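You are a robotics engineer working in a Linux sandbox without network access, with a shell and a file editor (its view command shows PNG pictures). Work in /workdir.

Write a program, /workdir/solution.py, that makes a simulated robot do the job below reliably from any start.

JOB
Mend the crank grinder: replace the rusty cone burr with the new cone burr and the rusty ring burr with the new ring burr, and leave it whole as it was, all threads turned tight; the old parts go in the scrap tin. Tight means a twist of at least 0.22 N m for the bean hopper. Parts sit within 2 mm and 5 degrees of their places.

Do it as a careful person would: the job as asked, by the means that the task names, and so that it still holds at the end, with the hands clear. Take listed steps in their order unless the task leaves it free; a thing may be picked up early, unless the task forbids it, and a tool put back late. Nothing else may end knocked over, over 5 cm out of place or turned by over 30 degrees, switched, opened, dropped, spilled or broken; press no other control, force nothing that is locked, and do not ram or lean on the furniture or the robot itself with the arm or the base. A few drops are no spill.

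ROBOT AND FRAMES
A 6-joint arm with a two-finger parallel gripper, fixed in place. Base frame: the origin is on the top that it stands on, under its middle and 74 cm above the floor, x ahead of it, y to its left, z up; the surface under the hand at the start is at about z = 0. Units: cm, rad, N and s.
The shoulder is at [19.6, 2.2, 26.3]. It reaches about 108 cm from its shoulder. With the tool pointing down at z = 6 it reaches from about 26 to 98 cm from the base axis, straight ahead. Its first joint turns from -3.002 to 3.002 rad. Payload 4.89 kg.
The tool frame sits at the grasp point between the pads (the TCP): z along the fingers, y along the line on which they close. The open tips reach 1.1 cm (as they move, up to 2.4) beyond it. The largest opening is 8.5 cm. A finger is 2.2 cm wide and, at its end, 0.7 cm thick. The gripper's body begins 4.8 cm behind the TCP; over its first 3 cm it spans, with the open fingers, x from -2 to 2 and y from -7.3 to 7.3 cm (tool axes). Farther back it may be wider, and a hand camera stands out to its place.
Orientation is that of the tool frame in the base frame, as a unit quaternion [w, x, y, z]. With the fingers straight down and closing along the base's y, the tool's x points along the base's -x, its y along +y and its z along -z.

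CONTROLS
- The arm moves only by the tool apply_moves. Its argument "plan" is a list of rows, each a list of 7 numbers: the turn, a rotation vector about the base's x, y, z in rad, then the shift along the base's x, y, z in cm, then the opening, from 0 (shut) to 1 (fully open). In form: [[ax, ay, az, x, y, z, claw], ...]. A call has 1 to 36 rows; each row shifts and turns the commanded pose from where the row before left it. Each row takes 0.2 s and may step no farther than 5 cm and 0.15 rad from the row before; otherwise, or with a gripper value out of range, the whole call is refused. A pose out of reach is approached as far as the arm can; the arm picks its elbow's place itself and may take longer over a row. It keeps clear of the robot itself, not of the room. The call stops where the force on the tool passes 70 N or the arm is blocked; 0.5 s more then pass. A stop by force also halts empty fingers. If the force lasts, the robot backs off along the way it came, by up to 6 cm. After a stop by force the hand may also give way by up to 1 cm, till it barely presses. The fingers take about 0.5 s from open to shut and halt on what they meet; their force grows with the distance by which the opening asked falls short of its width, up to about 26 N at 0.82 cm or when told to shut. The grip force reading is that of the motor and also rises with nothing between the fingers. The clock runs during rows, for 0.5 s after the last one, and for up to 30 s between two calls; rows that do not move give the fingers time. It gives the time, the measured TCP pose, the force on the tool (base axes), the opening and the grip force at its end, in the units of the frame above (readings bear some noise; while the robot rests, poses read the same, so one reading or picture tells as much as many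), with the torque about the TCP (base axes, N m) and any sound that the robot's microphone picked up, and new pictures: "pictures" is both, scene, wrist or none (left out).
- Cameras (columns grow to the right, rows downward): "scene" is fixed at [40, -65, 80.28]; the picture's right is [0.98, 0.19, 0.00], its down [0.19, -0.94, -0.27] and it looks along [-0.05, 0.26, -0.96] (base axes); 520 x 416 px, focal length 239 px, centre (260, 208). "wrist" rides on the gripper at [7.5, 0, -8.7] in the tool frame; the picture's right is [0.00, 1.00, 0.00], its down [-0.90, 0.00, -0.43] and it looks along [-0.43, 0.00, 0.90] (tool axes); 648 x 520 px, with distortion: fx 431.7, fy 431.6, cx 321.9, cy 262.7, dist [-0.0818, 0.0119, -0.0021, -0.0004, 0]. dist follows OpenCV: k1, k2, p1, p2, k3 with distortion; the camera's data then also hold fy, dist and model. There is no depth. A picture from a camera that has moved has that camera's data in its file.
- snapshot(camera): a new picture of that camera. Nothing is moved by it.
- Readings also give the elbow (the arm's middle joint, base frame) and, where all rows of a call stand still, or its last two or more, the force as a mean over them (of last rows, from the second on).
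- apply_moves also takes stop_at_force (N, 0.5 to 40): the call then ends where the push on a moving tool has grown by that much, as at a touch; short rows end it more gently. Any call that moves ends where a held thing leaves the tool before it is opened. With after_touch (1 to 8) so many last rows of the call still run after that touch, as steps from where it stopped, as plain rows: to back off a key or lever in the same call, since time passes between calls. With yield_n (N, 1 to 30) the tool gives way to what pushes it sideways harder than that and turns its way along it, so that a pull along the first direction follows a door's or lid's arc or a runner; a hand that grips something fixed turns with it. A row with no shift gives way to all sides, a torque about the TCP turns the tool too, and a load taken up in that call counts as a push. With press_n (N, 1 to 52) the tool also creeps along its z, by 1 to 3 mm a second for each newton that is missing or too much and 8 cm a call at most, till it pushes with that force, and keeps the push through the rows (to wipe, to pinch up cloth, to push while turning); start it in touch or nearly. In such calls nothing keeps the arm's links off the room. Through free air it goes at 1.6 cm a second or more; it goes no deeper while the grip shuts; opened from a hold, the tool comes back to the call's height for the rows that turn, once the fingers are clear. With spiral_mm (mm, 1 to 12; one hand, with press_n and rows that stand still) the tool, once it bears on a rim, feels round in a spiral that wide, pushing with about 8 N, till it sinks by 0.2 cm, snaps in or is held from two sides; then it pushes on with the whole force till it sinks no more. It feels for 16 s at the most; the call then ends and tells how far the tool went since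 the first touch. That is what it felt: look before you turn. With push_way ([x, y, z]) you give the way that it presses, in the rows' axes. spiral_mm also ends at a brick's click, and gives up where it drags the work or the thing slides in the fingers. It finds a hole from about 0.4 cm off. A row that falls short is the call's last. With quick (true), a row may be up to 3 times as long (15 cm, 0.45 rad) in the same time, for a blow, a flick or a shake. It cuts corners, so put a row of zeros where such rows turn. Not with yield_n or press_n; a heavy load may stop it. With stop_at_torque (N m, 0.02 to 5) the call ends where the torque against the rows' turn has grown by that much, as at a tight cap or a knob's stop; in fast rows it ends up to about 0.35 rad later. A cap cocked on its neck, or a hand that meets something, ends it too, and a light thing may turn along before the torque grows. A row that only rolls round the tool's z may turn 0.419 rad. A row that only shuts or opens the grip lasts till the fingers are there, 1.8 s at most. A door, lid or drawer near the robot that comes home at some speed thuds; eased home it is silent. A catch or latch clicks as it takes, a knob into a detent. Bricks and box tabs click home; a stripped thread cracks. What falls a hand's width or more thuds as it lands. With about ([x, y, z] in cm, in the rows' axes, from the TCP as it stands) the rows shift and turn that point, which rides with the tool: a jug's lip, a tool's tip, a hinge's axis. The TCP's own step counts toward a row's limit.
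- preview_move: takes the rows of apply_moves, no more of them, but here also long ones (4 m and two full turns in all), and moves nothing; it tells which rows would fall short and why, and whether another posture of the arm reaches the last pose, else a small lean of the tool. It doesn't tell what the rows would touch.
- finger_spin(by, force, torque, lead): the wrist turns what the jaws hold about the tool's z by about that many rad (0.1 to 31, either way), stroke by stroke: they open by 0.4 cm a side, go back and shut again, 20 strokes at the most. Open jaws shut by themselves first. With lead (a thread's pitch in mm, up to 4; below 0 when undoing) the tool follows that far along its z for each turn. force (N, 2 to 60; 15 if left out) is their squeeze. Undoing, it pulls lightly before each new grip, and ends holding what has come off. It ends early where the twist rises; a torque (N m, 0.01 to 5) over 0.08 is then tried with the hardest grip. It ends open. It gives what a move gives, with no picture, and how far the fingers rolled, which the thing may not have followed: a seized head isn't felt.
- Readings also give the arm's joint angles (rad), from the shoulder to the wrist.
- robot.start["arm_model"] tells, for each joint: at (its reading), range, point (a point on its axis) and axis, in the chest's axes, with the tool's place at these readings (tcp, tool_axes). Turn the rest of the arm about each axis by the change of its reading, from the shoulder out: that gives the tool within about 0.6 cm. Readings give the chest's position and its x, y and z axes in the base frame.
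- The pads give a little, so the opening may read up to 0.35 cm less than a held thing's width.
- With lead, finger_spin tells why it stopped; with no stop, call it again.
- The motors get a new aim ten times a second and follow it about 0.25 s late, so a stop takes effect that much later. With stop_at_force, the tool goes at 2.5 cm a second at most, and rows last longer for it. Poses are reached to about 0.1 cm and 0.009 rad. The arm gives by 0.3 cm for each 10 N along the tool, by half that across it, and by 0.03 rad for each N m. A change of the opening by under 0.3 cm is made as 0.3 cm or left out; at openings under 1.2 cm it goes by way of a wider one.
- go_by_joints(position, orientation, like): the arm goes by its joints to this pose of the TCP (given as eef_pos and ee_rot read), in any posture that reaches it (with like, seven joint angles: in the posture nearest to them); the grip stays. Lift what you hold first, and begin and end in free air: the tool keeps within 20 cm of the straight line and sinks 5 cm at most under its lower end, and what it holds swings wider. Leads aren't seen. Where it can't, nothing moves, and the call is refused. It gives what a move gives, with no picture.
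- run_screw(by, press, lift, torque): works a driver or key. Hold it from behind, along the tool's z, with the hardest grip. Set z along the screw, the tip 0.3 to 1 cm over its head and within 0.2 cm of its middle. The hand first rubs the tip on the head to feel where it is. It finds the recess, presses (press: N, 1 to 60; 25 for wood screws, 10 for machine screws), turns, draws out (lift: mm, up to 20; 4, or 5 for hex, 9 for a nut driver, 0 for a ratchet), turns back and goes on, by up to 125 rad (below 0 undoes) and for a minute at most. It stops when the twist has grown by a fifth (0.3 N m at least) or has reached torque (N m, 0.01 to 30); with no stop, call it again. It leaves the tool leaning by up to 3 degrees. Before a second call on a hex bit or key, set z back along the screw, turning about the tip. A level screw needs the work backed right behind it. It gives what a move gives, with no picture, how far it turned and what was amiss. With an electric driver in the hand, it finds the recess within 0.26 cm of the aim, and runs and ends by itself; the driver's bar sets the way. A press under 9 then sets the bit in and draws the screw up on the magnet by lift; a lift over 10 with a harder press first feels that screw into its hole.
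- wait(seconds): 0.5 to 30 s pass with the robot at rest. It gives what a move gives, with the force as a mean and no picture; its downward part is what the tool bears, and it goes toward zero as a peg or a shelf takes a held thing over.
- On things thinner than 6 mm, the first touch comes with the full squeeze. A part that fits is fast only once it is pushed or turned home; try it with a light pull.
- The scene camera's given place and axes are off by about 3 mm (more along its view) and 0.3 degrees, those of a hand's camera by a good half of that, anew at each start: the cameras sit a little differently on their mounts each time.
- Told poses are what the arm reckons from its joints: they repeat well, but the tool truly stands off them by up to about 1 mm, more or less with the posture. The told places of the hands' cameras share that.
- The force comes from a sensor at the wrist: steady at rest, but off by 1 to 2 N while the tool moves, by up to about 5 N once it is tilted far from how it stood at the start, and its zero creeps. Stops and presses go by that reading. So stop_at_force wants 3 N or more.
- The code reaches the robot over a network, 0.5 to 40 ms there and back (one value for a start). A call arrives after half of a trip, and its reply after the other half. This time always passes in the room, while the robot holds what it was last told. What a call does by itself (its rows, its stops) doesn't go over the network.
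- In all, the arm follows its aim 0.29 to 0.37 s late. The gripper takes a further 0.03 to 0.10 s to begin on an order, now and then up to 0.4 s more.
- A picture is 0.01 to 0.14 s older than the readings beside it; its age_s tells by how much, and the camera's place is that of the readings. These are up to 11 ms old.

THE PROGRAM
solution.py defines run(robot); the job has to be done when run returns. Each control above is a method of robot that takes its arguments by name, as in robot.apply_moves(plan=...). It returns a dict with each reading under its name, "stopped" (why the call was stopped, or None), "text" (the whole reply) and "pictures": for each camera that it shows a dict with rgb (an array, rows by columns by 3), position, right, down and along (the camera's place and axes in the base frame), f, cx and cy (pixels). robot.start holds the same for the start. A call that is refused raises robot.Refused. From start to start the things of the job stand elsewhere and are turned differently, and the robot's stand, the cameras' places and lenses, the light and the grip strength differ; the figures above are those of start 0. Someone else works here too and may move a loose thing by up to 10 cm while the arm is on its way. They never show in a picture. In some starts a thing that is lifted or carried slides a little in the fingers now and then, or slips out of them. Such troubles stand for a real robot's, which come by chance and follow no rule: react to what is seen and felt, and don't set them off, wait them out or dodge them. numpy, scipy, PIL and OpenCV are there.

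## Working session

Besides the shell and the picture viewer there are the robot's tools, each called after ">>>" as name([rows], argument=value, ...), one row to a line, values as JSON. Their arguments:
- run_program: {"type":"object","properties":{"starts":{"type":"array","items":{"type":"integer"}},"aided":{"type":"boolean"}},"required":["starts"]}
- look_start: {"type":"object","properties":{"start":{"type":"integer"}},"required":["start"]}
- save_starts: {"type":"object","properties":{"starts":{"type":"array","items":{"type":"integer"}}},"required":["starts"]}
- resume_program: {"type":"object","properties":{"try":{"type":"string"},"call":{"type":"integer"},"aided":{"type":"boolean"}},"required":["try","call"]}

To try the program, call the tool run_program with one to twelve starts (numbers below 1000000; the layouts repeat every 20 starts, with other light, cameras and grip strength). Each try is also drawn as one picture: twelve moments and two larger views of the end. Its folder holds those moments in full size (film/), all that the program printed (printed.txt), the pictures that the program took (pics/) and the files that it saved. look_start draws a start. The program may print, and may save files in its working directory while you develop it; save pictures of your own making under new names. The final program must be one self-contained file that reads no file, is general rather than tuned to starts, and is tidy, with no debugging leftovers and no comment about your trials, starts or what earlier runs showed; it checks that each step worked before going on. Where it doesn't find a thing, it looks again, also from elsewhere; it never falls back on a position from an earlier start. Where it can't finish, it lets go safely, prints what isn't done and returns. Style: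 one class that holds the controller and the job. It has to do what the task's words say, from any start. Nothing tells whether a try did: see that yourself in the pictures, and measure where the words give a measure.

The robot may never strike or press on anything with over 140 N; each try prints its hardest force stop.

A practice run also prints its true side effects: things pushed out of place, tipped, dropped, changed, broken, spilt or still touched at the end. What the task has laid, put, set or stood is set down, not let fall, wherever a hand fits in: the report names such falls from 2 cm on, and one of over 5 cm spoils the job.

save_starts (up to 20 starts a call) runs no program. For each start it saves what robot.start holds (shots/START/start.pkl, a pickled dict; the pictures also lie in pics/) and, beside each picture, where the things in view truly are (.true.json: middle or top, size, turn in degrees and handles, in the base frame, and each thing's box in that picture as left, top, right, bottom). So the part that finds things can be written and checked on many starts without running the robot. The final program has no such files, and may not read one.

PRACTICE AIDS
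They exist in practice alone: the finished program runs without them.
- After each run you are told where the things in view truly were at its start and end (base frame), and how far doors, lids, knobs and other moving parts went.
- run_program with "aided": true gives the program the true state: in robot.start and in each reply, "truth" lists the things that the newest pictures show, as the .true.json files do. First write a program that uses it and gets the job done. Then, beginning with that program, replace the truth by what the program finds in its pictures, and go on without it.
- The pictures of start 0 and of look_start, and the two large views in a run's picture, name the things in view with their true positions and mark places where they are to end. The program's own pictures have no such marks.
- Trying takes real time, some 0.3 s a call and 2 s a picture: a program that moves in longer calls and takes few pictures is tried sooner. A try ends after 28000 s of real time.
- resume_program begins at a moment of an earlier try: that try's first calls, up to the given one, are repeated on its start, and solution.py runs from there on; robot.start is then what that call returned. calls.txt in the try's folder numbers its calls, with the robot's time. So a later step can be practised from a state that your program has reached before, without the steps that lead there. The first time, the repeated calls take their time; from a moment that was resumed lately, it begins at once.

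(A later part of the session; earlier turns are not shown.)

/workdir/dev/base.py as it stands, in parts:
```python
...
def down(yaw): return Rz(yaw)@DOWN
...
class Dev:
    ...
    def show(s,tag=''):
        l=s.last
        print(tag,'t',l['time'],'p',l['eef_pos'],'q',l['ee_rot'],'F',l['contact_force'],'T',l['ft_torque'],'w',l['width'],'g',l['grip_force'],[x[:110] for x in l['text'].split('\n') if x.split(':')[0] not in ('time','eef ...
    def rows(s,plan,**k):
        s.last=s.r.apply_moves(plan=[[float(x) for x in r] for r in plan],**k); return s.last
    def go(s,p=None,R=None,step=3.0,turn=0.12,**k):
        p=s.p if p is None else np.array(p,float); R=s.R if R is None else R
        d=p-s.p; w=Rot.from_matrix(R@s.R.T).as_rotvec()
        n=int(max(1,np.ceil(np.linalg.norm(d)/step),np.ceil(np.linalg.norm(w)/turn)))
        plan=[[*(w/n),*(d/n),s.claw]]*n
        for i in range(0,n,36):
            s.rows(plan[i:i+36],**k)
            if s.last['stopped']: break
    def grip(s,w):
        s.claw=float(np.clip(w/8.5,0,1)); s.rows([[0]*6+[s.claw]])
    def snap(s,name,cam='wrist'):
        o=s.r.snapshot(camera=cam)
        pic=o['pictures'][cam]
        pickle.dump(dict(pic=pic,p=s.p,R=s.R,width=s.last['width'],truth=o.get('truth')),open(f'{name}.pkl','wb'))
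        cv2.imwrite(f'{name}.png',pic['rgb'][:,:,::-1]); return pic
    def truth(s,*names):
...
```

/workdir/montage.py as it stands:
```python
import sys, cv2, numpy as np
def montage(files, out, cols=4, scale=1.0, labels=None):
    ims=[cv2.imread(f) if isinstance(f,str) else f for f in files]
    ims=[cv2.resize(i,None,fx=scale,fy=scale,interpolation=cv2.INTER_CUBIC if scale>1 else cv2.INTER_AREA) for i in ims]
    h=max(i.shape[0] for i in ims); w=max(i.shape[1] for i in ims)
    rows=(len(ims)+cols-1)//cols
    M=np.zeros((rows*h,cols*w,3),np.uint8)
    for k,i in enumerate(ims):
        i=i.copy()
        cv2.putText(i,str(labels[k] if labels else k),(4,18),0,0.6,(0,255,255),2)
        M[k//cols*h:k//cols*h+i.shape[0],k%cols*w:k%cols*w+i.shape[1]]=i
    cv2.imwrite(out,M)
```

>>> resume_program(try="006_start2", call=142, aided=true)

```text
start 2: the program ran to its end; ended at 277 s after 58 calls; force stops 0; side effects: none; picture: runs/007_start2/film.png
truly, at the start (base frame, cm): new cone burr middle [24.4, -43.3, 2.8], turned 45.0 degrees; new ring burr middle [40.7, -39.9, 2.6], turned 111.0 degrees; bean hopper middle [29.5, -56.0, 17.8], turned -90.0 degrees; rusty cone burr middle [29.5, -56.0, 15.3], turned -90.0 degrees; rusty ring burr middle [29.5, -56.0, 15.1], turned -90.0 degrees; scrap tin top [26.5, -73.5, 1.5], turned -90.0 degrees; crank grinder middle [31.0, -56.0, 8.3], turned -90.0 degrees; grinder crank middle [35.3, -63.1, 8.1], turned to 0.0 degrees (shut 0.0, open 360.0)
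truly, at the end (base frame, cm): new cone burr middle [29.5, -56.0, 15.3], turned 33.0 degrees; new ring burr middle [40.7, -39.9, 2.6], turned 111.0 degrees; bean hopper middle [11.2, -51.9, 4.6], turned -90.0 degrees; rusty cone burr middle [23.5, -73.4, 3.2], turned -90.0 degrees; rusty ring burr middle [29.5, -73.5, 3.0], turned -90.0 degrees; scrap tin top [26.5, -73.5, 1.5], turned -90.0 degrees; crank grinder middle [31.0, -56.0, 8.3], turned -90.0 degrees; grinder crank middle [35.2, -63.1, 8.1], turned to 0.0 degrees (shut 0.0, open 360.0); grinder repair board middle [30.5, -56.0, 0.6], turned -90.0 degrees; scrap tin middle [26.5, -73.5, 2.2], turned -90.0 degrees
truly, parts that move: grinder crank turns from 0 (shut) to 360 (open) degrees: 0 at the start, 0 to 0 on the way, 0 at the end
.001] F [-0.5, 0.1, 0.2] T [-0.01, -0.09, 0.01] w 1.53 g 28.3 ['stopped in row 9: the force on the tool changed by as much as was asked; the commanded pose now lies on the ro']
   TRUE new cone burr [29.5, -56.1, 16.9] 34.0 0 [15.2, 18.6]
 t 260.2 p [29.52, -55.97, 19.37] q [-0.003, 0.805, 0.593, 0.001] F [-2.0, 2.0, 1.1] T [0.1, 0.02, 0.01] w 1.53 g 27.6 []
   TRUE new cone burr [29.5, -56.0, 16.6] 28.0 1 [14.9, 18.4]
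 t 261.4 p [29.49, -55.97, 19.19] q [-0.003, 0.833, 0.554, 0.0] F [-2.4, 1.8, 0.3] T [0.09, -0.04, 0.01] w 1.53 g 27.4 []
   TRUE new cone burr [29.5, -56.0, 16.5] 22.0 1 [14.8, 18.2]
 t 262.4 p [29.47, -56.01, 19.17] q [-0.003, 0.858, 0.513, 0.0] F [-3.5, 3.1, 3.5] T [-0.07, 0.01, 0.16] w 1.55 g 27.7 []
   TRUE new cone burr [29.5, -56.0, 16.4] 21.0 1 [14.7, 18.2]
 t 263.6 p [29.43, -56.0, 19.16] q [-0.003, 0.882, 0.471, 0.0] F [-4.1, 1.7, 6.0] T [0.12, 0.0, 0.19] w 1.6 g 27.8 []
   TRUE new cone burr [29.5, -56.0, 16.4] 20.0 0 [14.7, 18.1]
 t 264.7 p [29.4, -56.03, 19.15] q [-0.003, 0.905, 0.426, 0.001] F [-3.9, 3.1, 6.4] T [-0.04, 0.03, 0.15] w 1.6 g 27.5 []
   TRUE new cone burr [29.5, -56.0, 16.4] 20.0 0 [14.7, 18.1]
 t 265.8 p [29.38, -56.04, 19.13] q [-0.003, 0.926, 0.378, 0.001] F [-3.7, 2.8, 3.4] T [-0.06, 0.02, 0.1] w 1.6 g 28.0 []
   TRUE new cone burr [29.5, -56.0, 16.4] 21.0 0 [14.7, 18.2]
 t 266.9 p [29.4, -56.02, 19.12] q [-0.002, 0.943, 0.334, 0.0] F [-3.2, 2.8, 3.8] T [-0.04, 0.04, 0.1] w 1.55 g 27.7 []
   TRUE new cone burr [29.5, -56.0, 16.4] 21.0 0 [14.7, 18.2]
 t 268.0 p [29.41, -56.03, 19.09] q [-0.002, 0.959, 0.284, 0.002] F [-5.0, 2.6, 4.5] T [0.04, -0.07, 0.2] w 1.55 g 27.5 []
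   TRUE new cone burr [29.5, -56.0, 16.4] 20.0 0 [14.7, 18.1]
 t 269.1 p [29.43, -56.02, 19.08] q [-0.003, 0.971, 0.239, 0.001] F [-3.8, 2.3, 3.7] T [0.06, -0.04, 0.2] w 1.6 g 27.7 []
   TRUE new cone burr [29.5, -56.0, 16.4] 20.0 0 [14.7, 18.1]
 t 270.2 p [29.47, -55.97, 19.07] q [0.0, 0.982, 0.189, -0.001] F [-3.8, 2.7, 3.3] T [0.09, -0.12, 0.16] w 1.6 g 28.2 []
   TRUE new cone burr [29.5, -56.0, 16.4] 20.0 0 [14.7, 18.1]
 t 271.3 p [29.5, -55.96, 19.06] q [0.0, 0.99, 0.14, 0.001] F [-2.5, 4.1, 4.7] T [0.07, 0.03, 0.11] w 1.6 g 27.8 []
   TRUE new cone burr [29.5, -56.0, 16.4] 20.0 0 [14.7, 18.1]
 t 272.5 p [29.54, -55.98, 19.05] q [-0.001, 0.996, 0.087, 0.002] F [-0.6, 4.0, 3.7] T [-0.03, -0.06, 0.08] w 1.55 g 27.9 []
   TRUE new cone burr [29.5, -56.0, 16.4] 21.0 0 [14.7, 18.1]
   TRUE new cone burr [29.5, -56.0, 15.3] 33.0 0 [13.6, 17.0]
```

```bash
cd /workdir; cut -c1-260 runs/007_start2/printed.txt | head -22; python3 -c "
from montage import *
d='runs/007_start2/'
n='a b c d e f'.split()
montage([d+f'{k}.png' for k in n],'view/a.png',3,0.95,n)"
```

```text
 t 251.8 p [24.43, -43.23, 5.51] q [0.002, 0.708, 0.706, -0.001] F [-0.7, 1.0, 1.2] T [-0.14, -0.11, 0.02] w 4.0 g 0.0 []
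 t 252.9 p [24.43, -43.22, 5.52] q [0.002, 0.708, 0.706, -0.001] F [-1.1, 1.3, 1.3] T [-0.13, -0.17, 0.01] w 1.55 g 28.1 ['mean force: [-0.74, 0.89, 1.36]']
   TRUE new cone burr [29.5, -56.1, 18.2] 34.0 0 [16.5, 19.9]
 t 259.1 p [29.51, -56.02, 19.65] q [0.001, 0.773, 0.634, 0.001] F [-0.5, 0.1, 0.2] T [-0.01, -0.09, 0.01] w 1.53 g 28.3 ['stopped in row 9: the force on the tool changed by as much as was asked; the commanded pose now lies on the ro']
   TRUE new cone burr [29.5, -56.1, 16.9] 34.0 0 [15.2, 18.6]
 t 260.2 p [29.52, -55.97, 19.37] q [-0.003, 0.805, 0.593, 0.001] F [-2.0, 2.0, 1.1] T [0.1, 0.02, 0.01] w 1.53 g 27.6 []
   TRUE new cone burr [29.5, -56.0, 16.6] 28.0 1 [14.9, 18.4]
 t 261.4 p [29.49, -55.97, 19.19] q [-0.003, 0.833, 0.554, 0.0] F [-2.4, 1.8, 0.3] T [0.09, -0.04, 0.01] w 1.53 g 27.4 []
   TRUE new cone burr [29.5, -56.0, 16.5] 22.0 1 [14.8, 18.2]
 t 262.4 p [29.47, -56.01, 19.17] q [-0.003, 0.858, 0.513, 0.0] F [-3.5, 3.1, 3.5] T [-0.07, 0.01, 0.16] w 1.55 g 27.7 []
   TRUE new cone burr [29.5, -56.0, 16.4] 21.0 1 [14.7, 18.2]
 t 263.6 p [29.43, -56.0, 19.16] q [-0.003, 0.882, 0.471, 0.0] F [-4.1, 1.7, 6.0] T [0.12, 0.0, 0.19] w 1.6 g 27.8 []
   TRUE new cone burr [29.5, -56.0, 16.4] 20.0 0 [14.7, 18.1]
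 t 264.7 p [29.4, -56.03, 19.15] q [-0.003, 0.905, 0.426, 0.001] F [-3.9, 3.1, 6.4] T [-0.04, 0.03, 0.15] w 1.6 g 27.5 []
   TRUE new cone burr [29.5, -56.0, 16.4] 20.0 0 [14.7, 18.1]
 t 265.8 p [29.38, -56.04, 19.13] q [-0.003, 0.926, 0.378, 0.001] F [-3.7, 2.8, 3.4] T [-0.06, 0.02, 0.1] w 1.6 g 28.0 []
   TRUE new cone burr [29.5, -56.0, 16.4] 21.0 0 [14.7, 18.2]
 t 266.9 p [29.4, -56.02, 19.12] q [-0.002, 0.943, 0.334, 0.0] F [-3.2, 2.8, 3.8] T [-0.04, 0.04, 0.1] w 1.55 g 27.7 []
   TRUE new cone burr [29.5, -56.0, 16.4] 21.0 0 [14.7, 18.2]
 t 268.0 p [29.41, -56.03, 19.09] q [-0.002, 0.959, 0.284, 0.002] F [-5.0, 2.6, 4.5] T [0.04, -0.07, 0.2] w 1.55 g 27.5 []
   TRUE new cone burr [29.5, -56.0, 16.4] 20.0 0 [14.7, 18.1]
 t 269.1 p [29.43, -56.02, 19.08] q [-0.003, 0.971, 0.239, 0.001] F [-3.8, 2.3, 3.7] T [0.06, -0.04, 0.2] w 1.6 g 27.7 []
```

View /workdir/view/a.png

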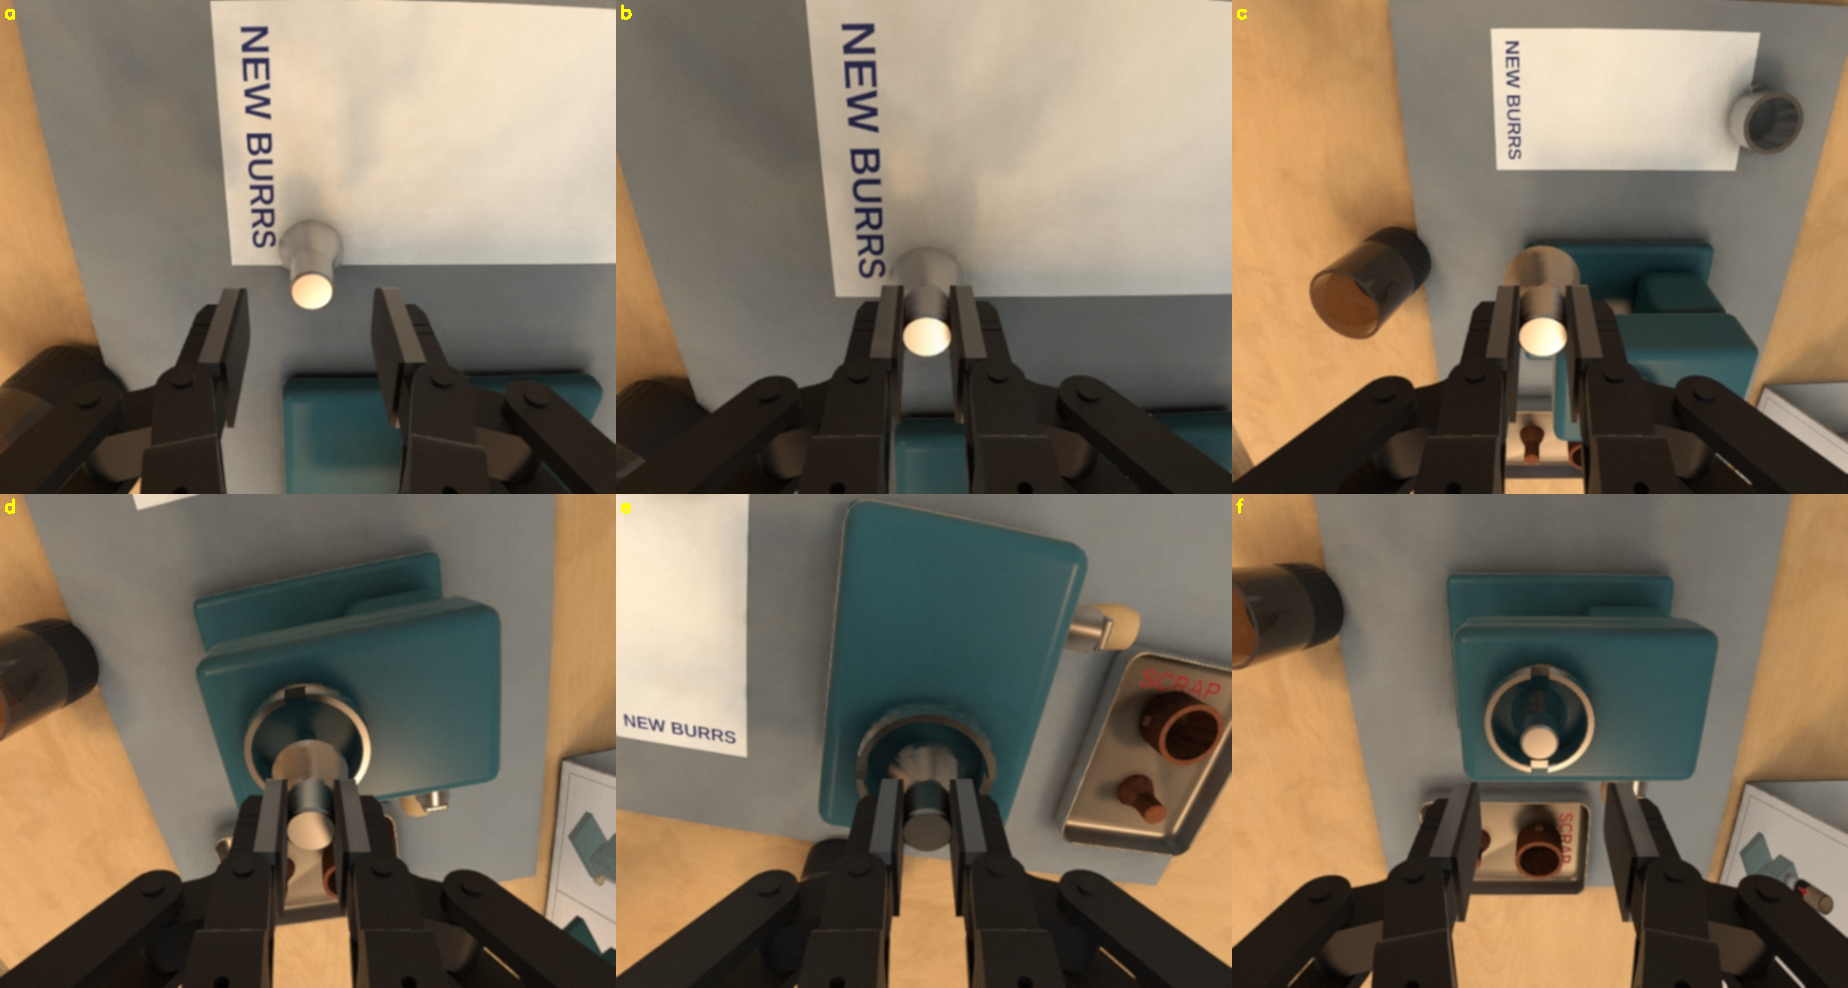

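```bash
cd /workdir; cat > dev/e6.py <<'E'
def run(robot):
    d=Dev(robot)
    A=np.array([29.5,-56,0]); y=np.radians(-69)
    d.go([40.7,-39.9,24],down(y)); d.grip(7); d.go([40.7,-39.9,8]); d.snap('a'); d.go([40.7,-39.9,4.8],step=1,stop_at_force=5); d.show(); d.grip(0); d.show(); d.snap('b')
    d.go([40.7,-39.9,24]); d.go(A+[0,0,21],down(-1.57-0.3)); d.truth('new ring'); d.snap('c')
    for i in range(3):
        d.go(A+[0,0,16.5],step=0.2,stop_at_force=4); d.show(); d.truth('new ring')
    for i in range(10):
        d.rows([[0,0,0.025,0,0,0,0]]*2,press_n=5); d.show(); d.truth('new ring')
    d.snap('d'); d.grip(6); d.go(A+[0,0,24],down(-1.57)); d.truth('new ring','new cone'); d.snap('e'); d.grip(8.5)
    d.go([11.2,-51.9,24],down(0)); d.go([11.2,-51.9,7]); d.snap('f'); d.grip(0); d.show(); d.truth('hopper'); d.go([11.2,-51.9,28]); d.truth('hopper');d.snap('g')
E
cat dev/base.py dev/e6.py > solution.py; tail -1 runs/007_start2/calls.txt
```

```text
200 277.2 s snapshot
```

>>> resume_program(try="007_start2", call=200, aided=true)

```text
start 2: the program ran to its end; ended at 321 s after 68 calls; force stops 0; side effects: grinder hopper is still touched; picture: runs/008_start2/film.png
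truly, at the start (base frame, cm): new cone burr middle [24.4, -43.3, 2.8], turned 45.0 degrees; new ring burr middle [40.7, -39.9, 2.6], turned 111.0 degrees; bean hopper middle [29.5, -56.0, 17.8], turned -90.0 degrees; rusty cone burr middle [29.5, -56.0, 15.3], turned -90.0 degrees; rusty ring burr middle [29.5, -56.0, 15.1], turned -90.0 degrees; scrap tin top [26.5, -73.5, 1.5], turned -90.0 degrees; crank grinder middle [31.0, -56.0, 8.3], turned -90.0 degrees; grinder crank middle [35.3, -63.1, 8.1], turned to 0.0 degrees (shut 0.0, open 360.0)
truly, at the end (base frame, cm): new cone burr middle [29.5, -56.0, 15.3], turned 33.0 degrees; new ring burr middle [29.5, -55.9, 15.1], turned 92.0 degrees; bean hopper middle [11.1, -51.9, 25.4], turned -90.0 degrees; rusty cone burr middle [23.5, -73.4, 3.2], turned -90.0 degrees; rusty ring burr middle [29.5, -73.5, 3.0], turned -90.0 degrees; scrap tin top [26.5, -73.5, 1.5], turned -90.0 degrees; crank grinder middle [31.0, -56.0, 8.3], turned -90.0 degrees; grinder crank middle [35.2, -63.1, 8.1], turned to 0.0 degrees (shut 0.0, open 360.0); grinder repair board middle [30.5, -56.0, 0.6], turned -90.0 degrees; scrap tin middle [26.5, -73.5, 2.2], turned -90.0 degrees
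truly, parts that move: grinder crank turns from 0 (shut) to 360 (open) degrees: 0 at the start, 0 to 0 on the way, 0 at the end
] q [0.001, 0.803, 0.596, 0.0] F [0.1, 0.2, 2.7] T [0.03, -0.03, 0.04] w 4.33 g 27.3 ['stopped in row 3: the force on the tool changed by as much as was asked; the commanded pose now lies on the ro']
   TRUE new ring burr [29.5, -56.0, 15.7] 74.0 0 [14.2, 17.1]
 t 298.1 p [29.48, -56.02, 17.84] q [0.001, 0.789, 0.615, 0.0] F [-0.1, 1.1, 3.0] T [-0.11, -0.03, 0.0] w 4.33 g 27.2 []
   TRUE new ring burr [29.5, -56.0, 15.7] 76.0 0 [14.2, 17.1]
 t 299.2 p [29.48, -56.02, 17.83] q [0.001, 0.773, 0.634, 0.0] F [-1.0, 0.9, 3.3] T [-0.17, -0.15, 0.0] w 4.33 g 27.4 []
   TRUE new ring burr [29.5, -56.0, 15.7] 79.0 0 [14.2, 17.1]
 t 300.3 p [29.48, -56.02, 17.82] q [0.001, 0.758, 0.652, 0.001] F [-0.9, 0.2, 4.1] T [0.05, -0.14, -0.03] w 4.33 g 27.9 []
   TRUE new ring burr [29.5, -56.0, 15.7] 82.0 0 [14.2, 17.1]
 t 301.4 p [29.47, -56.02, 17.81] q [0.001, 0.741, 0.672, 0.001] F [-0.1, 1.1, 3.3] T [-0.15, 0.0, -0.02] w 4.33 g 28.1 []
   TRUE new ring burr [29.5, -56.0, 15.7] 85.0 0 [14.2, 17.1]
 t 302.5 p [29.46, -55.99, 17.79] q [0.001, 0.725, 0.689, 0.0] F [-0.1, 1.1, 2.5] T [-0.1, 0.0, 0.03] w 4.33 g 27.3 []
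   TRUE new ring burr [29.5, -56.0, 15.6] 87.0 1 [14.1, 17.1]
 t 303.6 p [29.43, -55.99, 17.61] q [-0.001, 0.707, 0.708, 0.002] F [-0.7, 0.2, -0.7] T [-0.02, -0.14, 0.02] w 4.33 g 27.6 []
   TRUE new ring burr [29.4, -56.0, 15.4] 90.0 1 [13.9, 17.0]
 t 304.7 p [29.46, -56.01, 17.44] q [0.0, 0.693, 0.721, 0.002] F [1.4, 0.2, 3.4] T [-0.01, 0.08, -0.29] w 4.33 g 27.9 []
   TRUE new ring burr [29.5, -56.0, 15.3] 92.0 1 [13.8, 16.8]
 t 305.8 p [29.48, -56.03, 17.32] q [0.0, 0.672, 0.74, 0.003] F [0.5, 0.5, 0.3] T [-0.02, -0.01, -0.17] w 4.33 g 27.5 []
   TRUE new ring burr [29.5, -56.0, 15.2] 92.0 2 [13.6, 16.7]
 t 306.9 p [29.49, -56.05, 17.3] q [-0.001, 0.655, 0.755, 0.002] F [0.3, -0.3, 3.1] T [0.12, -0.01, -0.36] w 4.28 g 28.1 []
   TRUE new ring burr [29.5, -56.0, 15.2] 92.0 2 [13.6, 16.7]
 t 308.0 p [29.5, -56.13, 17.3] q [0.0, 0.639, 0.769, 0.001] F [0.7, -0.9, 3.7] T [-0.02, -0.03, -0.43] w 4.28 g 27.6 []
   TRUE new ring burr [29.5, -56.0, 15.2] 92.0 2 [13.6, 16.7]
   TRUE new ring burr [29.5, -55.9, 15.1] 92.0 0 [13.6, 16.6]
   TRUE new cone burr [29.5, -56.0, 15.3] 33.0 0 [13.6, 17.0]
 t 318.9 p [11.23, -51.83, 7.11] q [-0.001, 0.003, 1.0, 0.0] F [-0.3, 1.1, 4.1] T [-0.07, -0.04, 0.03] w 5.92 g 28.1 ['mean force: [-0.47, 0.85, 3.2]']
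   TRUE bean hopper [11.1, -51.8, 4.6] -90.0 13 [0.0, 9.2]
   TRUE bean hopper [11.1, -51.9, 25.4] -90.0 13 [20.8, 30.0]
```

```bash
cd /workdir; cut -c1-200 runs/008_start2/printed.txt | head -12; python3 -c "
from montage import *
d='runs/008_start2/'
n='a b c d e g'.split()
montage([d+f'{k}.png' for k in n],'view/a.png',3,0.95,n)"
```

```text
 t 284.2 p [40.77, -39.85, 4.77] q [0.0, 0.566, 0.825, -0.002] F [0.6, 0.1, -0.2] T [0.0, 0.08, 0.02] w 7.04 g 0.0 []
 t 286.2 p [40.77, -39.85, 4.78] q [0.0, 0.566, 0.825, -0.002] F [-0.3, -0.4, 0.7] T [0.11, -0.03, 0.03] w 4.33 g 28.0 ['mean force: [-0.18, -0.28, 0.76]']
   TRUE new ring burr [29.5, -56.1, 18.8] 73.0 0 [17.3, 20.3]
 t 294.7 p [29.47, -56.04, 17.85] q [0.001, 0.803, 0.596, 0.001] F [-0.1, 0.2, 1.2] T [-0.02, -0.05, 0.04] w 4.33 g 27.4 ['stopped in row 19: the force on the tool changed by as much as was asked; the
   TRUE new ring burr [29.5, -56.0, 15.7] 73.0 0 [14.2, 17.1]
 t 295.9 p [29.48, -56.04, 17.85] q [0.001, 0.803, 0.596, 0.0] F [-0.3, 0.8, 3.9] T [0.01, -0.08, 0.05] w 4.33 g 27.7 ['stopped in row 3: the force on the tool changed by as much as was asked; the com
   TRUE new ring burr [29.5, -56.0, 15.7] 74.0 0 [14.2, 17.1]
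 t 297.0 p [29.48, -56.03, 17.85] q [0.001, 0.803, 0.596, 0.0] F [0.1, 0.2, 2.7] T [0.03, -0.03, 0.04] w 4.33 g 27.3 ['stopped in row 3: the force on the tool changed by as much as was asked; the comm
   TRUE new ring burr [29.5, -56.0, 15.7] 74.0 0 [14.2, 17.1]
 t 298.1 p [29.48, -56.02, 17.84] q [0.001, 0.789, 0.615, 0.0] F [-0.1, 1.1, 3.0] T [-0.11, -0.03, 0.0] w 4.33 g 27.2 []
   TRUE new ring burr [29.5, -56.0, 15.7] 76.0 0 [14.2, 17.1]
 t 299.2 p [29.48, -56.02, 17.83] q [0.001, 0.773, 0.634, 0.0] F [-1.0, 0.9, 3.3] T [-0.17, -0.15, 0.0] w 4.33 g 27.4 []
```

View /workdir/view/a.png

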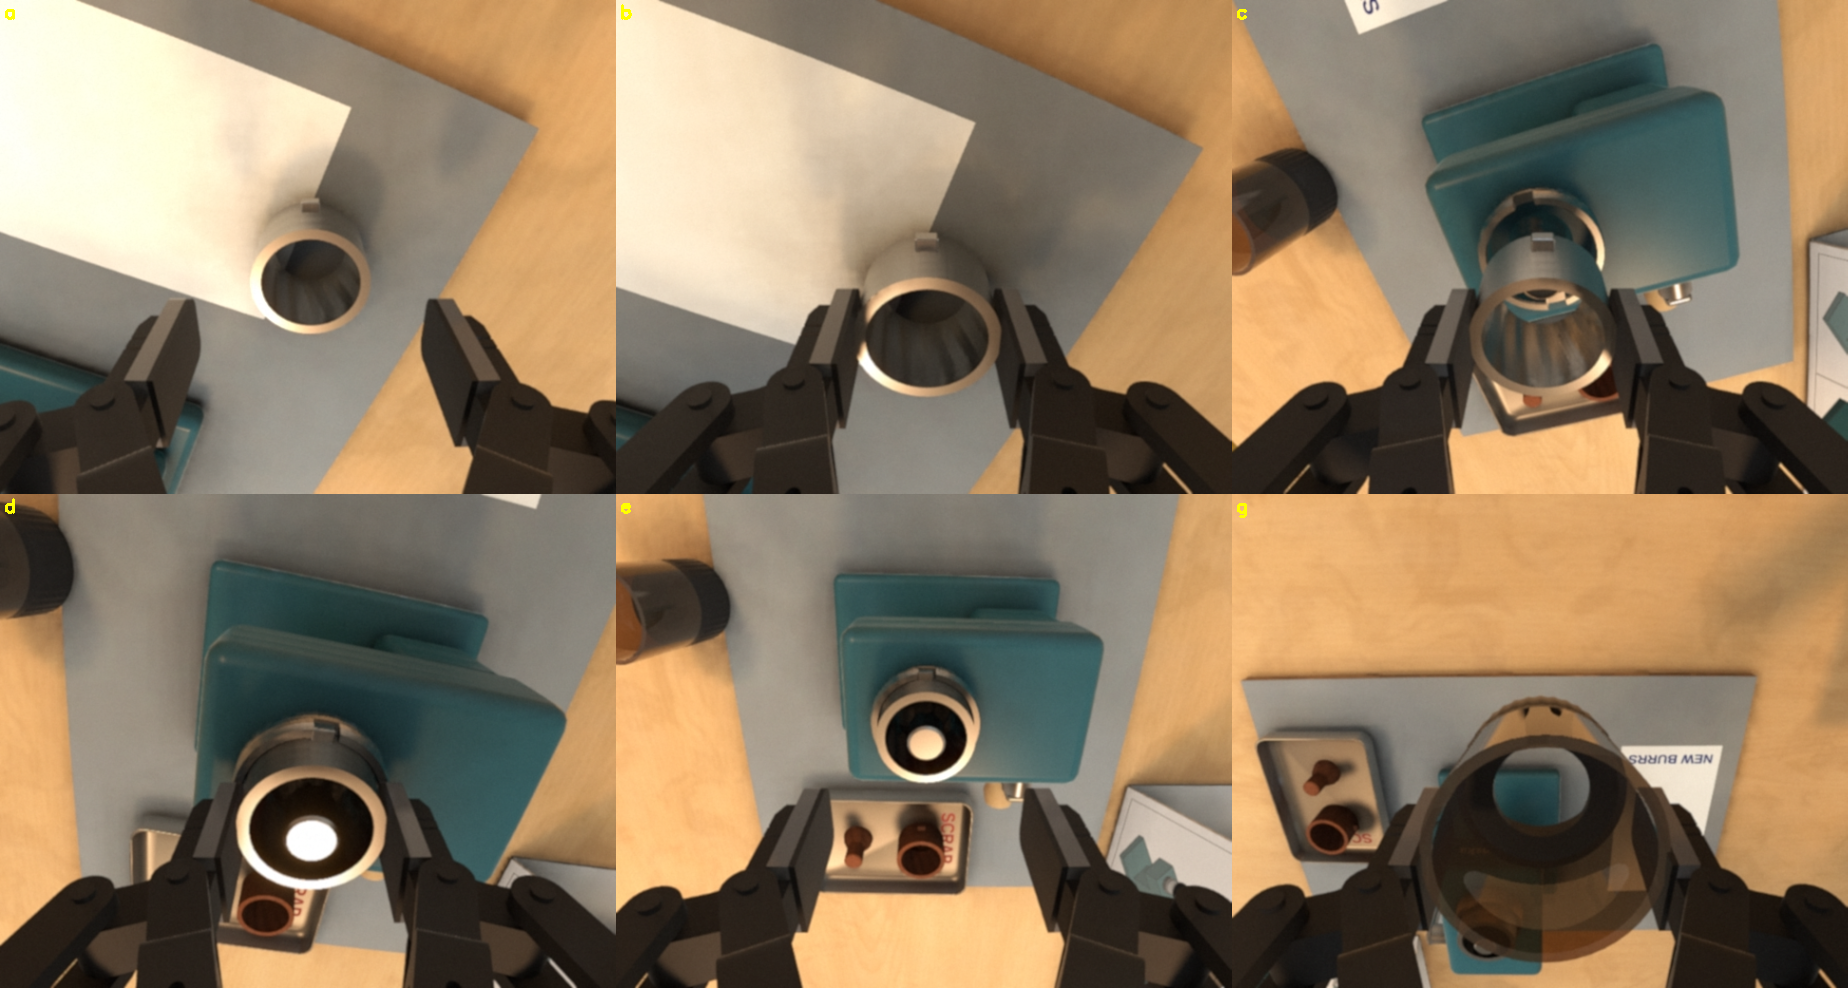

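```bash
cd /workdir; cat > dev/e7.py <<'E'
def run(robot):
    d=Dev(robot); d.claw=0
    A=np.array([29.5,-56,0])
    R=Rot.from_rotvec([0,np.radians(13),0]).as_matrix()@down(0)
    d.go([19,-42,28],R); d.truth('hopper'); d.go([19,-42,8.5]); d.go([19,-42,5],step=0.3,stop_at_force=4); d.show(); d.grip(8.5); d.go(d.p+[0,0,8]); T=d.truth('hopper')
    c=np.array(T['bean hopper']['centre'])
    d.go([c[0],c[1],16],down(-1.57)); d.snap('a'); d.go([c[0],c[1],6.8]); d.grip(0); d.show(); d.snap('b'); d.go(d.p+[0,0,20]); d.go(A+[0,0,25],down(-1.57)); d.snap('c')
    for i in range(2):
        d.go(A+[0,0,19],step=0.2,stop_at_force=4); d.show(); d.truth('hopper')
    for i in range(6):
        d.last=robot.finger_spin(by=6.28,force=30,lead=3,torque=0.3); d.show('spin'); d.truth('hopper')
        if d.last['stopped']: break
    d.snap('d')
E
cat dev/base.py dev/e7.py > solution.py; tail -1 runs/008_start2/calls.txt
```

```text
268 321.0 s snapshot
```

>>> resume_program(try="008_start2", call=268, aided=true)

```text
start 2: the program ran to its end; ended at 451 s after 36 calls; force stops 0; side effects: none; picture: runs/009_start2/film.png
truly, at the start (base frame, cm): new cone burr middle [24.4, -43.3, 2.8], turned 45.0 degrees; new ring burr middle [40.7, -39.9, 2.6], turned 111.0 degrees; bean hopper middle [29.5, -56.0, 17.8], turned -90.0 degrees; rusty cone burr middle [29.5, -56.0, 15.3], turned -90.0 degrees; rusty ring burr middle [29.5, -56.0, 15.1], turned -90.0 degrees; scrap tin top [26.5, -73.5, 1.5], turned -90.0 degrees; crank grinder middle [31.0, -56.0, 8.3], turned -90.0 degrees; grinder crank middle [35.3, -63.1, 8.1], turned to 0.0 degrees (shut 0.0, open 360.0)
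truly, at the end (base frame, cm): new ring burr middle [29.4, -55.9, 15.1], turned 91.0 degrees; bean hopper middle [29.4, -55.9, 17.8], turned -97.0 degrees; rusty cone burr middle [23.5, -73.4, 3.2], turned -90.0 degrees; rusty ring burr middle [29.5, -73.5, 3.0], turned -90.0 degrees; scrap tin top [26.5, -73.5, 1.5], turned -90.0 degrees; crank grinder middle [30.9, -55.9, 8.3], turned -90.0 degrees; grinder crank middle [35.2, -63.1, 8.1], turned to 0.0 degrees (shut 0.0, open 360.0); grinder repair board middle [30.5, -56.0, 0.6], turned -90.0 degrees; scrap tin middle [26.5, -73.5, 2.2], turned -90.0 degrees; grinder leaflet middle [58.5, -89.0, 13.3], turned -90.0 degrees
truly, parts that move: grinder crank turns from 0 (shut) to 360 (open) degrees: 0 at the start, 0 to 0 on the way, 0 at the end
   TRUE bean hopper [18.3, -42.1, 25.5] -90.0 1 [21.5, 29.6]
 t 326.5 p [19.0, -41.98, 7.58] q [-0.115, -0.001, 0.993, -0.002] F [-1.2, -0.5, 1.1] T [0.08, -0.14, 0.05] w 5.92 g 27.6 ['stopped in row 6: the force on the tool changed by as much as was asked; the commanded pose now lies on the ro']
   TRUE bean hopper [18.3, -42.0, 5.1] -90.0 0 [1.1, 9.1]
 t 335.6 p [18.33, -42.02, 6.83] q [0.002, 0.706, 0.708, 0.002] F [-0.8, -0.3, 1.0] T [0.04, -0.07, 0.02] w 5.92 g 28.1 ['mean force: [-0.53, -0.38, 1.25]']
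 t 345.3 p [29.47, -55.96, 20.4] q [-0.001, 0.706, 0.708, 0.003] F [0.7, 3.7, 1.3] T [-0.09, -0.08, 0.02] w 5.92 g 27.4 ['stopped in row 25: the force on the tool changed by as much as was asked; the commanded pose now lies on the r']
   TRUE bean hopper [29.5, -56.0, 18.7] -90.0 0 [14.7, 22.7]
 t 346.4 p [29.48, -55.96, 20.4] q [-0.001, 0.706, 0.708, 0.002] F [-0.1, 0.6, 0.6] T [-0.12, -0.1, 0.05] w 5.92 g 27.4 ['stopped in row 3: the force on the tool changed by as much as was asked; the commanded pose now lies on the ro']
   TRUE bean hopper [29.5, -56.0, 18.7] -90.0 0 [14.7, 22.7]
spin t 376.2 p [29.48, -56.0, 20.16] q [-0.001, 0.705, 0.71, -0.002] F [0.2, 0.5, 0.9] T [-0.07, 0.01, 0.0] w 7.32 g 0.0 ['mean force: [0.0, 0.37, 0.61]', 'fingers rolled: 6.283', 'strokes: 4']
   TRUE bean hopper [29.5, -56.0, 18.4] -90.0 0 [14.4, 22.4]
spin t 406.2 p [29.49, -55.92, 19.94] q [-0.007, 0.7, 0.714, -0.003] F [-0.4, -0.5, 0.6] T [0.08, -0.05, -0.01] w 7.32 g 0.1 ['mean force: [-0.19, -0.44, 0.48]', 'fingers rolled: 6.283', 'strokes: 4']
   TRUE bean hopper [29.5, -56.0, 18.1] -89.0 0 [14.1, 22.1]
spin t 438.1 p [29.49, -55.89, 19.7] q [-0.006, 0.699, 0.715, -0.002] F [-0.8, -0.4, 0.4] T [0.07, -0.12, 0.01] w 7.32 g 0.0 ['mean force: [-0.81, -0.13, 0.36]', 'fingers rolled: 6.283', 'strokes: 4']
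   TRUE bean hopper [29.5, -55.9, 17.8] -89.0 0 [13.8, 21.8]
spin t 450.9 p [29.47, -55.85, 19.8] q [-0.001, 0.773, 0.634, -0.001] F [0.2, 0.0, 0.5] T [0.02, 0.05, 0.0] w 7.28 g 0.1 ['mean force: [-0.19, -0.38, 0.29]', 'fingers rolled: 0.14', 'strokes: 2', 'stopped: the twist at the wrist rose to the torque asked for']
   TRUE bean hopper [29.4, -55.9, 17.8] -97.0 0 [13.8, 21.8]
```

```bash
cd /workdir; cut -c1-300 runs/009_start2/printed.txt | head -8
```

```text
   TRUE bean hopper [18.3, -42.1, 25.5] -90.0 1 [21.5, 29.6]
 t 326.5 p [19.0, -41.98, 7.58] q [-0.115, -0.001, 0.993, -0.002] F [-1.2, -0.5, 1.1] T [0.08, -0.14, 0.05] w 5.92 g 27.6 ['stopped in row 6: the force on the tool changed by as much as was asked; the commanded pose now lies on the ro']
   TRUE bean hopper [18.3, -42.0, 5.1] -90.0 0 [1.1, 9.1]
 t 335.6 p [18.33, -42.02, 6.83] q [0.002, 0.706, 0.708, 0.002] F [-0.8, -0.3, 1.0] T [0.04, -0.07, 0.02] w 5.92 g 28.1 ['mean force: [-0.53, -0.38, 1.25]']
 t 345.3 p [29.47, -55.96, 20.4] q [-0.001, 0.706, 0.708, 0.003] F [0.7, 3.7, 1.3] T [-0.09, -0.08, 0.02] w 5.92 g 27.4 ['stopped in row 25: the force on the tool changed by as much as was asked; the commanded pose now lies on the r']
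   TRUE bean hopper [29.5, -56.0, 18.7] -90.0 0 [14.7, 22.7]
 t 346.4 p [29.48, -55.96, 20.4] q [-0.001, 0.706, 0.708, 0.002] F [-0.1, 0.6, 0.6] T [-0.12, -0.1, 0.05] w 5.92 g 27.4 ['stopped in row 3: the force on the tool changed by as much as was asked; the commanded pose now lies on the ro']
   TRUE bean hopper [29.5, -56.0, 18.7] -90.0 0 [14.7, 22.7]
```

```bash
cd /workdir; ls . dev runs; cat dev/base.py | sed -n 18,70p; python3 -c "
import importlib
for m in 'torch sklearn numba skimage matplotlib mujoco jax'.split():
    try: importlib.import_module(m); print(m,'yes')
    except Exception as e: print(m,'no')
import cv2,scipy,numpy; print(cv2.__version__,scipy.__version__,numpy.__version__)"; free -g
```

```text
.:
dev
montage.py
pics
runs
shots
solution.py
start0
view

dev:
base.py
e1.py
e2.py
e3.py
e4.py
e5.py
e6.py
e7.py

runs:
002_start1
003_start11
004_start2
005_start2
006_start2
007_start2
008_start2
009_start2
    return np.array(target)-a*dist-R@CAM_P,R
class Dev:
    def __init__(s,robot):
        s.r=robot; s.last=robot.start; s.claw=min(1,s.last['width']/8.5); s.n=0
    @property
    def p(s): return np.array(s.last['eef_pos'])
    @property
    def R(s): return quat_R(s.last['ee_rot'])
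    def show(s,tag=''):
        l=s.last
        print(tag,'t',l['time'],'p',l['eef_pos'],'q',l['ee_rot'],'F',l['contact_force'],'T',l['ft_torque'],'w',l['width'],'g',l['grip_force'],[x[:110] for x in l['text'].split('\n') if x.split(':')[0] not in ('time','eef_pos','ee_rot','contact_force','ft_torque','width','grip_force','joint angles','elbow','chest position','chest axes',"joints allow a turn about the tool's z of")])
    def rows(s,plan,**k):
        s.last=s.r.apply_moves(plan=[[float(x) for x in r] for r in plan],**k); return s.last
    def go(s,p=None,R=None,step=3.0,turn=0.12,**k):
        p=s.p if p is None else np.array(p,float); R=s.R if R is None else R
        d=p-s.p; w=Rot.from_matrix(R@s.R.T).as_rotvec()
        n=int(max(1,np.ceil(np.linalg.norm(d)/step),np.ceil(np.linalg.norm(w)/turn)))
        plan=[[*(w/n),*(d/n),s.claw]]*n
        for i in range(0,n,36):
            s.rows(plan[i:i+36],**k)
            if s.last['stopped']: break
    def grip(s,w):
        s.claw=float(np.clip(w/8.5,0,1)); s.rows([[0]*6+[s.claw]])
    def snap(s,name,cam='wrist'):
        o=s.r.snapshot(camera=cam)
        pic=o['pictures'][cam]
        pickle.dump(dict(pic=pic,p=s.p,R=s.R,width=s.last['width'],truth=o.get('truth')),open(f'{name}.pkl','wb'))
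        cv2.imwrite(f'{name}.png',pic['rgb'][:,:,::-1]); return pic
    def truth(s,*names):
        o=s.r.snapshot(camera='wrist'); o2=s.r.snapshot(camera='scene')
        T={}
        for t in (o.get('truth') or [])+(o2.get('truth') or []):
            if 'centre' in t: T[t['name']]=t
        for n in names:
            for k,t in T.items():
                if n in k: print('   TRUE',k,t['centre'],t.get('yaw'),t.get('tilt'),t.get('foot_top_z'))
        return T
    def look(s,t,yaw,dist,name,tilt=0):
        R=down(yaw)@Rot.from_rotvec([0,tilt,0]).as_matrix()
        p=np.array(t)-R@(CAM_P+CAM_R[:,2]*dist)
        s.go(p,R); s.snap(name)
torch no
sklearn no
numba no
skimage no
matplotlib no
mujoco yes
jax no
4.12.0 1.16.1 2.3.5
               total        used        free      shared  buff/cache   available
Mem:               3           0           3           0           0           3
Swap:              0           0           0
```

```bash
cd /workdir; cat > dev/e8.py <<'E'
import time
def run(robot):
    d=Dev(robot)
    t0=time.time()
    # hand in front of the scene camera of layout 13 / rolled about its axis
    pic=robot.start['pictures']['scene']; print(pic['position'],pic['along'],pic['f'])
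    p=np.array([42.,-35,50])
    d.go(p,down(0)); d.show()
    for k,y in enumerate((0,-0.785,-1.57,-2.356,-3.14)):
        d.go(p,down(y)); d.snap(f'h{k}','scene')
    d.go(p,down(-1.57)); 
    for w in (8.5,7,5.9,4.3,3,1.6,0):
        d.grip(w); d.snap(f'w{w}'); print(w,d.last['width'])
    d.go(p,down(0)); d.snap('h5','scene')
    # how the commanded pose carries over, and how far rows fall short
    d.go(p+[0,0,-10]); d.show()
    for i in range(3):
        d.rows([[0,0,0,0.03,0,0,0]]); d.show()
    for i in range(2):
        d.last=robot.wait(seconds=1); d.show()
    d.rows([[0,0,-0.4,0,0,0,0]]*8); d.show(); d.rows([[0]*7]*2); d.show()
    d.rows([[0,0,0.4,0,0,0,0]]*8); d.show(); d.rows([[0]*7]*2); d.show()
    print(robot.preview_move(plan=[[0,0,0,-20,20,-35,0]]))
    print(robot.preview_move(plan=[[0,0,0,80,0,0,0]]))
    print('real',time.time()-t0)
E
cat dev/base.py dev/e8.py > solution.py
```

```text
(no output)
```

>>> run_program(starts=[13])

```text
start 13: the program ran to its end; ended at 39 s after 40 calls; force stops 0; side effects: none; picture: runs/010_start13/film.png
truly, at the start (base frame, cm): new cone burr middle [20.2, -38.8, 2.8], turned -19.0 degrees; new ring burr middle [35.2, -37.4, 2.6], turned -13.0 degrees; bean hopper middle [24.5, -51.0, 17.8], turned -90.0 degrees; rusty cone burr middle [24.5, -51.0, 15.3], turned -90.0 degrees; rusty ring burr middle [24.5, -51.0, 15.1], turned -90.0 degrees; scrap tin top [21.5, -68.5, 1.5], turned -90.0 degrees
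truly, at the end (base frame, cm): new cone burr middle [20.2, -38.8, 2.8], turned -19.0 degrees; new ring burr middle [35.2, -37.4, 2.6], turned -13.0 degrees; bean hopper middle [24.5, -51.0, 17.8], turned -90.0 degrees; rusty cone burr middle [24.5, -51.0, 15.3], turned -90.0 degrees; rusty ring burr middle [24.5, -51.0, 15.1], turned -90.0 degrees; scrap tin top [21.5, -68.5, 1.5], turned -90.0 degrees; crank grinder middle [26.0, -51.0, 8.3], turned -90.0 degrees; grinder crank middle [30.3, -58.1, 8.1], turned to 0.0 degrees (shut 0.0, open 360.0)
truly, parts that move: grinder crank turns from 0 (shut) to 360 (open) degrees: 0 at the start, 0 to 0 on the way, 0 at the end
[ 40.   -65.    80.28] [-0.023  0.589 -0.808] 174.3
 t 2.1 p [41.94, -35.04, 50.03] q [0.0, 0.0, 1.0, 0.001] F [-0.1, 0.2, 0.3] T [-0.03, -0.02, 0.01] w 8.52 g 0.1 []
8.5 8.52
7 7.04
5.9 5.92
4.3 4.32
3 3.04
1.6 1.64
0 0.0
 t 26.6 p [42.01, -34.94, 39.95] q [0.003, 0.001, 1.0, 0.001] F [-0.1, -0.2, 0.6] T [0.03, -0.02, 0.02] w 0.0 g 31.7 []
 t 27.4 p [42.11, -35.02, 39.95] q [0.003, 0.001, 1.0, 0.001] F [-0.1, 0.0, 0.5] T [-0.01, -0.02, 0.01] w 0.0 g 31.6 []
 t 28.2 p [42.1, -35.02, 39.95] q [0.003, 0.001, 1.0, 0.001] F [0.2, 0.1, 0.4] T [-0.02, 0.03, 0.02] w 0.0 g 31.4 []
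 t 29.0 p [42.1, -35.02, 39.95] q [0.003, 0.001, 1.0, 0.001] F [0.0, 0.0, 0.2] T [-0.01, -0.01, 0.02] w 0.0 g 31.5 []
 t 30.5 p [42.1, -35.02, 39.95] q [0.003, 0.001, 1.0, 0.001] F [0.2, -0.1, 0.4] T [0.0, 0.04, 0.02] w 0.0 g 31.8 ['mean force: [-0.01, 0.07, 0.51]']
 t 32.0 p [42.1, -35.02, 39.95] q [0.003, 0.001, 1.0, 0.001] F [0.0, 0.1, 0.4] T [-0.03, 0.01, 0.02] w 0.0 g 31.3 ['mean force: [0.01, 0.08, 0.44]']
 t 34.2 p [42.11, -35.02, 39.94] q [0.0, 1.0, -0.029, -0.001] F [0.1, 0.2, 0.5] T [-0.02, 0.01, 0.02] w 0.0 g 31.8 []
 t 35.3 p [42.11, -35.02, 39.94] q [0.0, 1.0, -0.029, -0.001] F [0.0, 0.1, 0.3] T [0.0, -0.02, 0.01] w 0.0 g 31.2 ['mean force: [0.09, 0.16, 0.2]']
 t 37.5 p [42.12, -35.02, 39.93] q [0.0, -0.002, 1.0, 0.001] F [-0.1, -0.2, 0.5] T [0.03, -0.02, 0.03] w 0.0 g 31.6 []
 t 38.5 p [42.12, -35.02, 39.93] q [0.0, 0.0, 1.0, 0.001] F [0.4, 0.0, 0.2] T [0.01, 0.05, 0.02] w 0.0 g 31.2 ['mean force: [0.0, 0.14, 0.28]']
{'stopped': None, 'text': "would fall short: row 1 (row 1: the arm would meet the robot's body; short by 7.0 cm and 0.0 rad; another posture of the arm reaches the last pose)", 'would fall short': "row 1 (row 1: the arm would meet the robot's body; short by 7.0 cm and 0.0 rad; another posture of the arm reaches the last pose)", 'pictures': {}}
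{'stopped': None, 'text': 'would fall short: row 1 (row 1: joint 3 at its end (1 is at the shoulder); short by 40.1 cm and 0.0 rad; no clear posture reaches the last pose from here)', 'would fall short': 'row 1 (row 1: joint 3 at its end (1 is at the shoulder); short by 40.1 cm and 0.0 rad; no clear posture reaches the last pose from here)', 'pictures': {}}
real 30.3897442817688
```

```bash
cd /workdir; cat > dev/vis.py <<'E'
import numpy as np, cv2, pickle
from base import *
def load(f): return pickle.load(open(f,'rb'))
def proj(pic,P):
    P=np.asarray(P,float); d=P-pic['position']
    M=np.stack([pic['right'],pic['down'],pic['along']],1)
    c=d@M; x=c[...,0]/c[...,2]; y=c[...,1]/c[...,2]
    if 'dist' in pic:
        k1,k2,p1,p2,k3=pic['dist']; r=x*x+y*y; g=1+k1*r+k2*r*r+k3*r**3
        x,y=x*g+2*p1*x*y+p2*(r+2*x*x), y*g+p1*(r+2*y*y)+2*p2*x*y
    return np.stack([pic['f']*x+pic['cx'],pic.get('fy',pic['f'])*y+pic['cy']],-1)
def ray(pic,u,v):
    K=np.array([[pic['f'],0,pic['cx']],[0,pic.get('fy',pic['f']),pic['cy']],[0,0,1]])
    x,y=cv2.undistortPoints(np.array([[[u,v]]],float),K,np.array(pic.get('dist',[0]*5),float))[0,0]
    return pic['right']*x+pic['down']*y+pic['along']
def onz(pic,u,v,z):
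    r=ray(pic,u,v); return pic['position']+r*(z-pic['position'][2])/r[2]
def circle(c,r,n=72):
    a=np.linspace(0,2*np.pi,n); return np.array(c)+r*np.stack([np.cos(a),np.sin(a),0*a],1)
def rect(x0,x1,y0,y1,z,n=20):
    c=np.array([[x0,y0,z],[x1,y0,z],[x1,y1,z],[x0,y1,z],[x0,y0,z]],float)
    return np.concatenate([np.linspace(c[i],c[i+1],n) for i in range(4)])
def overlay(pic,curves,s=3,crop=None,gain=1):
    im=cv2.resize(np.clip(pic['rgb'][:,:,::-1]*float(gain),0,255).astype(np.uint8),None,fx=s,fy=s,interpolation=cv2.INTER_CUBIC)
    for k,c in enumerate(curves):
        q=(proj(pic,c)+0.5)*s-0.5
        for p in q:
            if np.all(np.isfinite(p)) and abs(p).max()<1e5: cv2.circle(im,(int(round(p[0])),int(round(p[1]))),1,[(0,255,0),(0,0,255),(255,255,0),(255,0,255),(0,255,255)][k%5],-1)
    if crop is not None: im=im[crop[1]*s:crop[3]*s,crop[0]*s:crop[2]*s]
    return im
E
PYTHONPATH=dev python3 -c "
from vis import *
from montage import *
ims=[]
for k in range(6):
    o=load(f'runs/010_start13/h{k}.pkl'); pic=o['pic']
    T=lambda P: P@o['R'].T+o['p']
    cs=[T(circle([0,0,-z],r)) for z,r in ((9,4),(14.2,4.5))]+[T(np.linspace([0,0,2],[0,0,-20],23)),T(np.linspace([0,-7,-5],[0,7,-5],15)),T(np.linspace([-10,0,-9],[10,0,-9],21))]
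    ims.append(overlay(pic,cs,4,(190,20,350,220),1.6))
montage(ims,'view/a.png',3)
"
```

```text
Traceback (most recent call last):
  File "<string>", line 2, in <module>
    from vis import *
  File "/workdir/dev/vis.py", line 1, in <module>
    import numpy as np, cv2, pickle
ModuleNotFoundError: No module named 'cv2'
```

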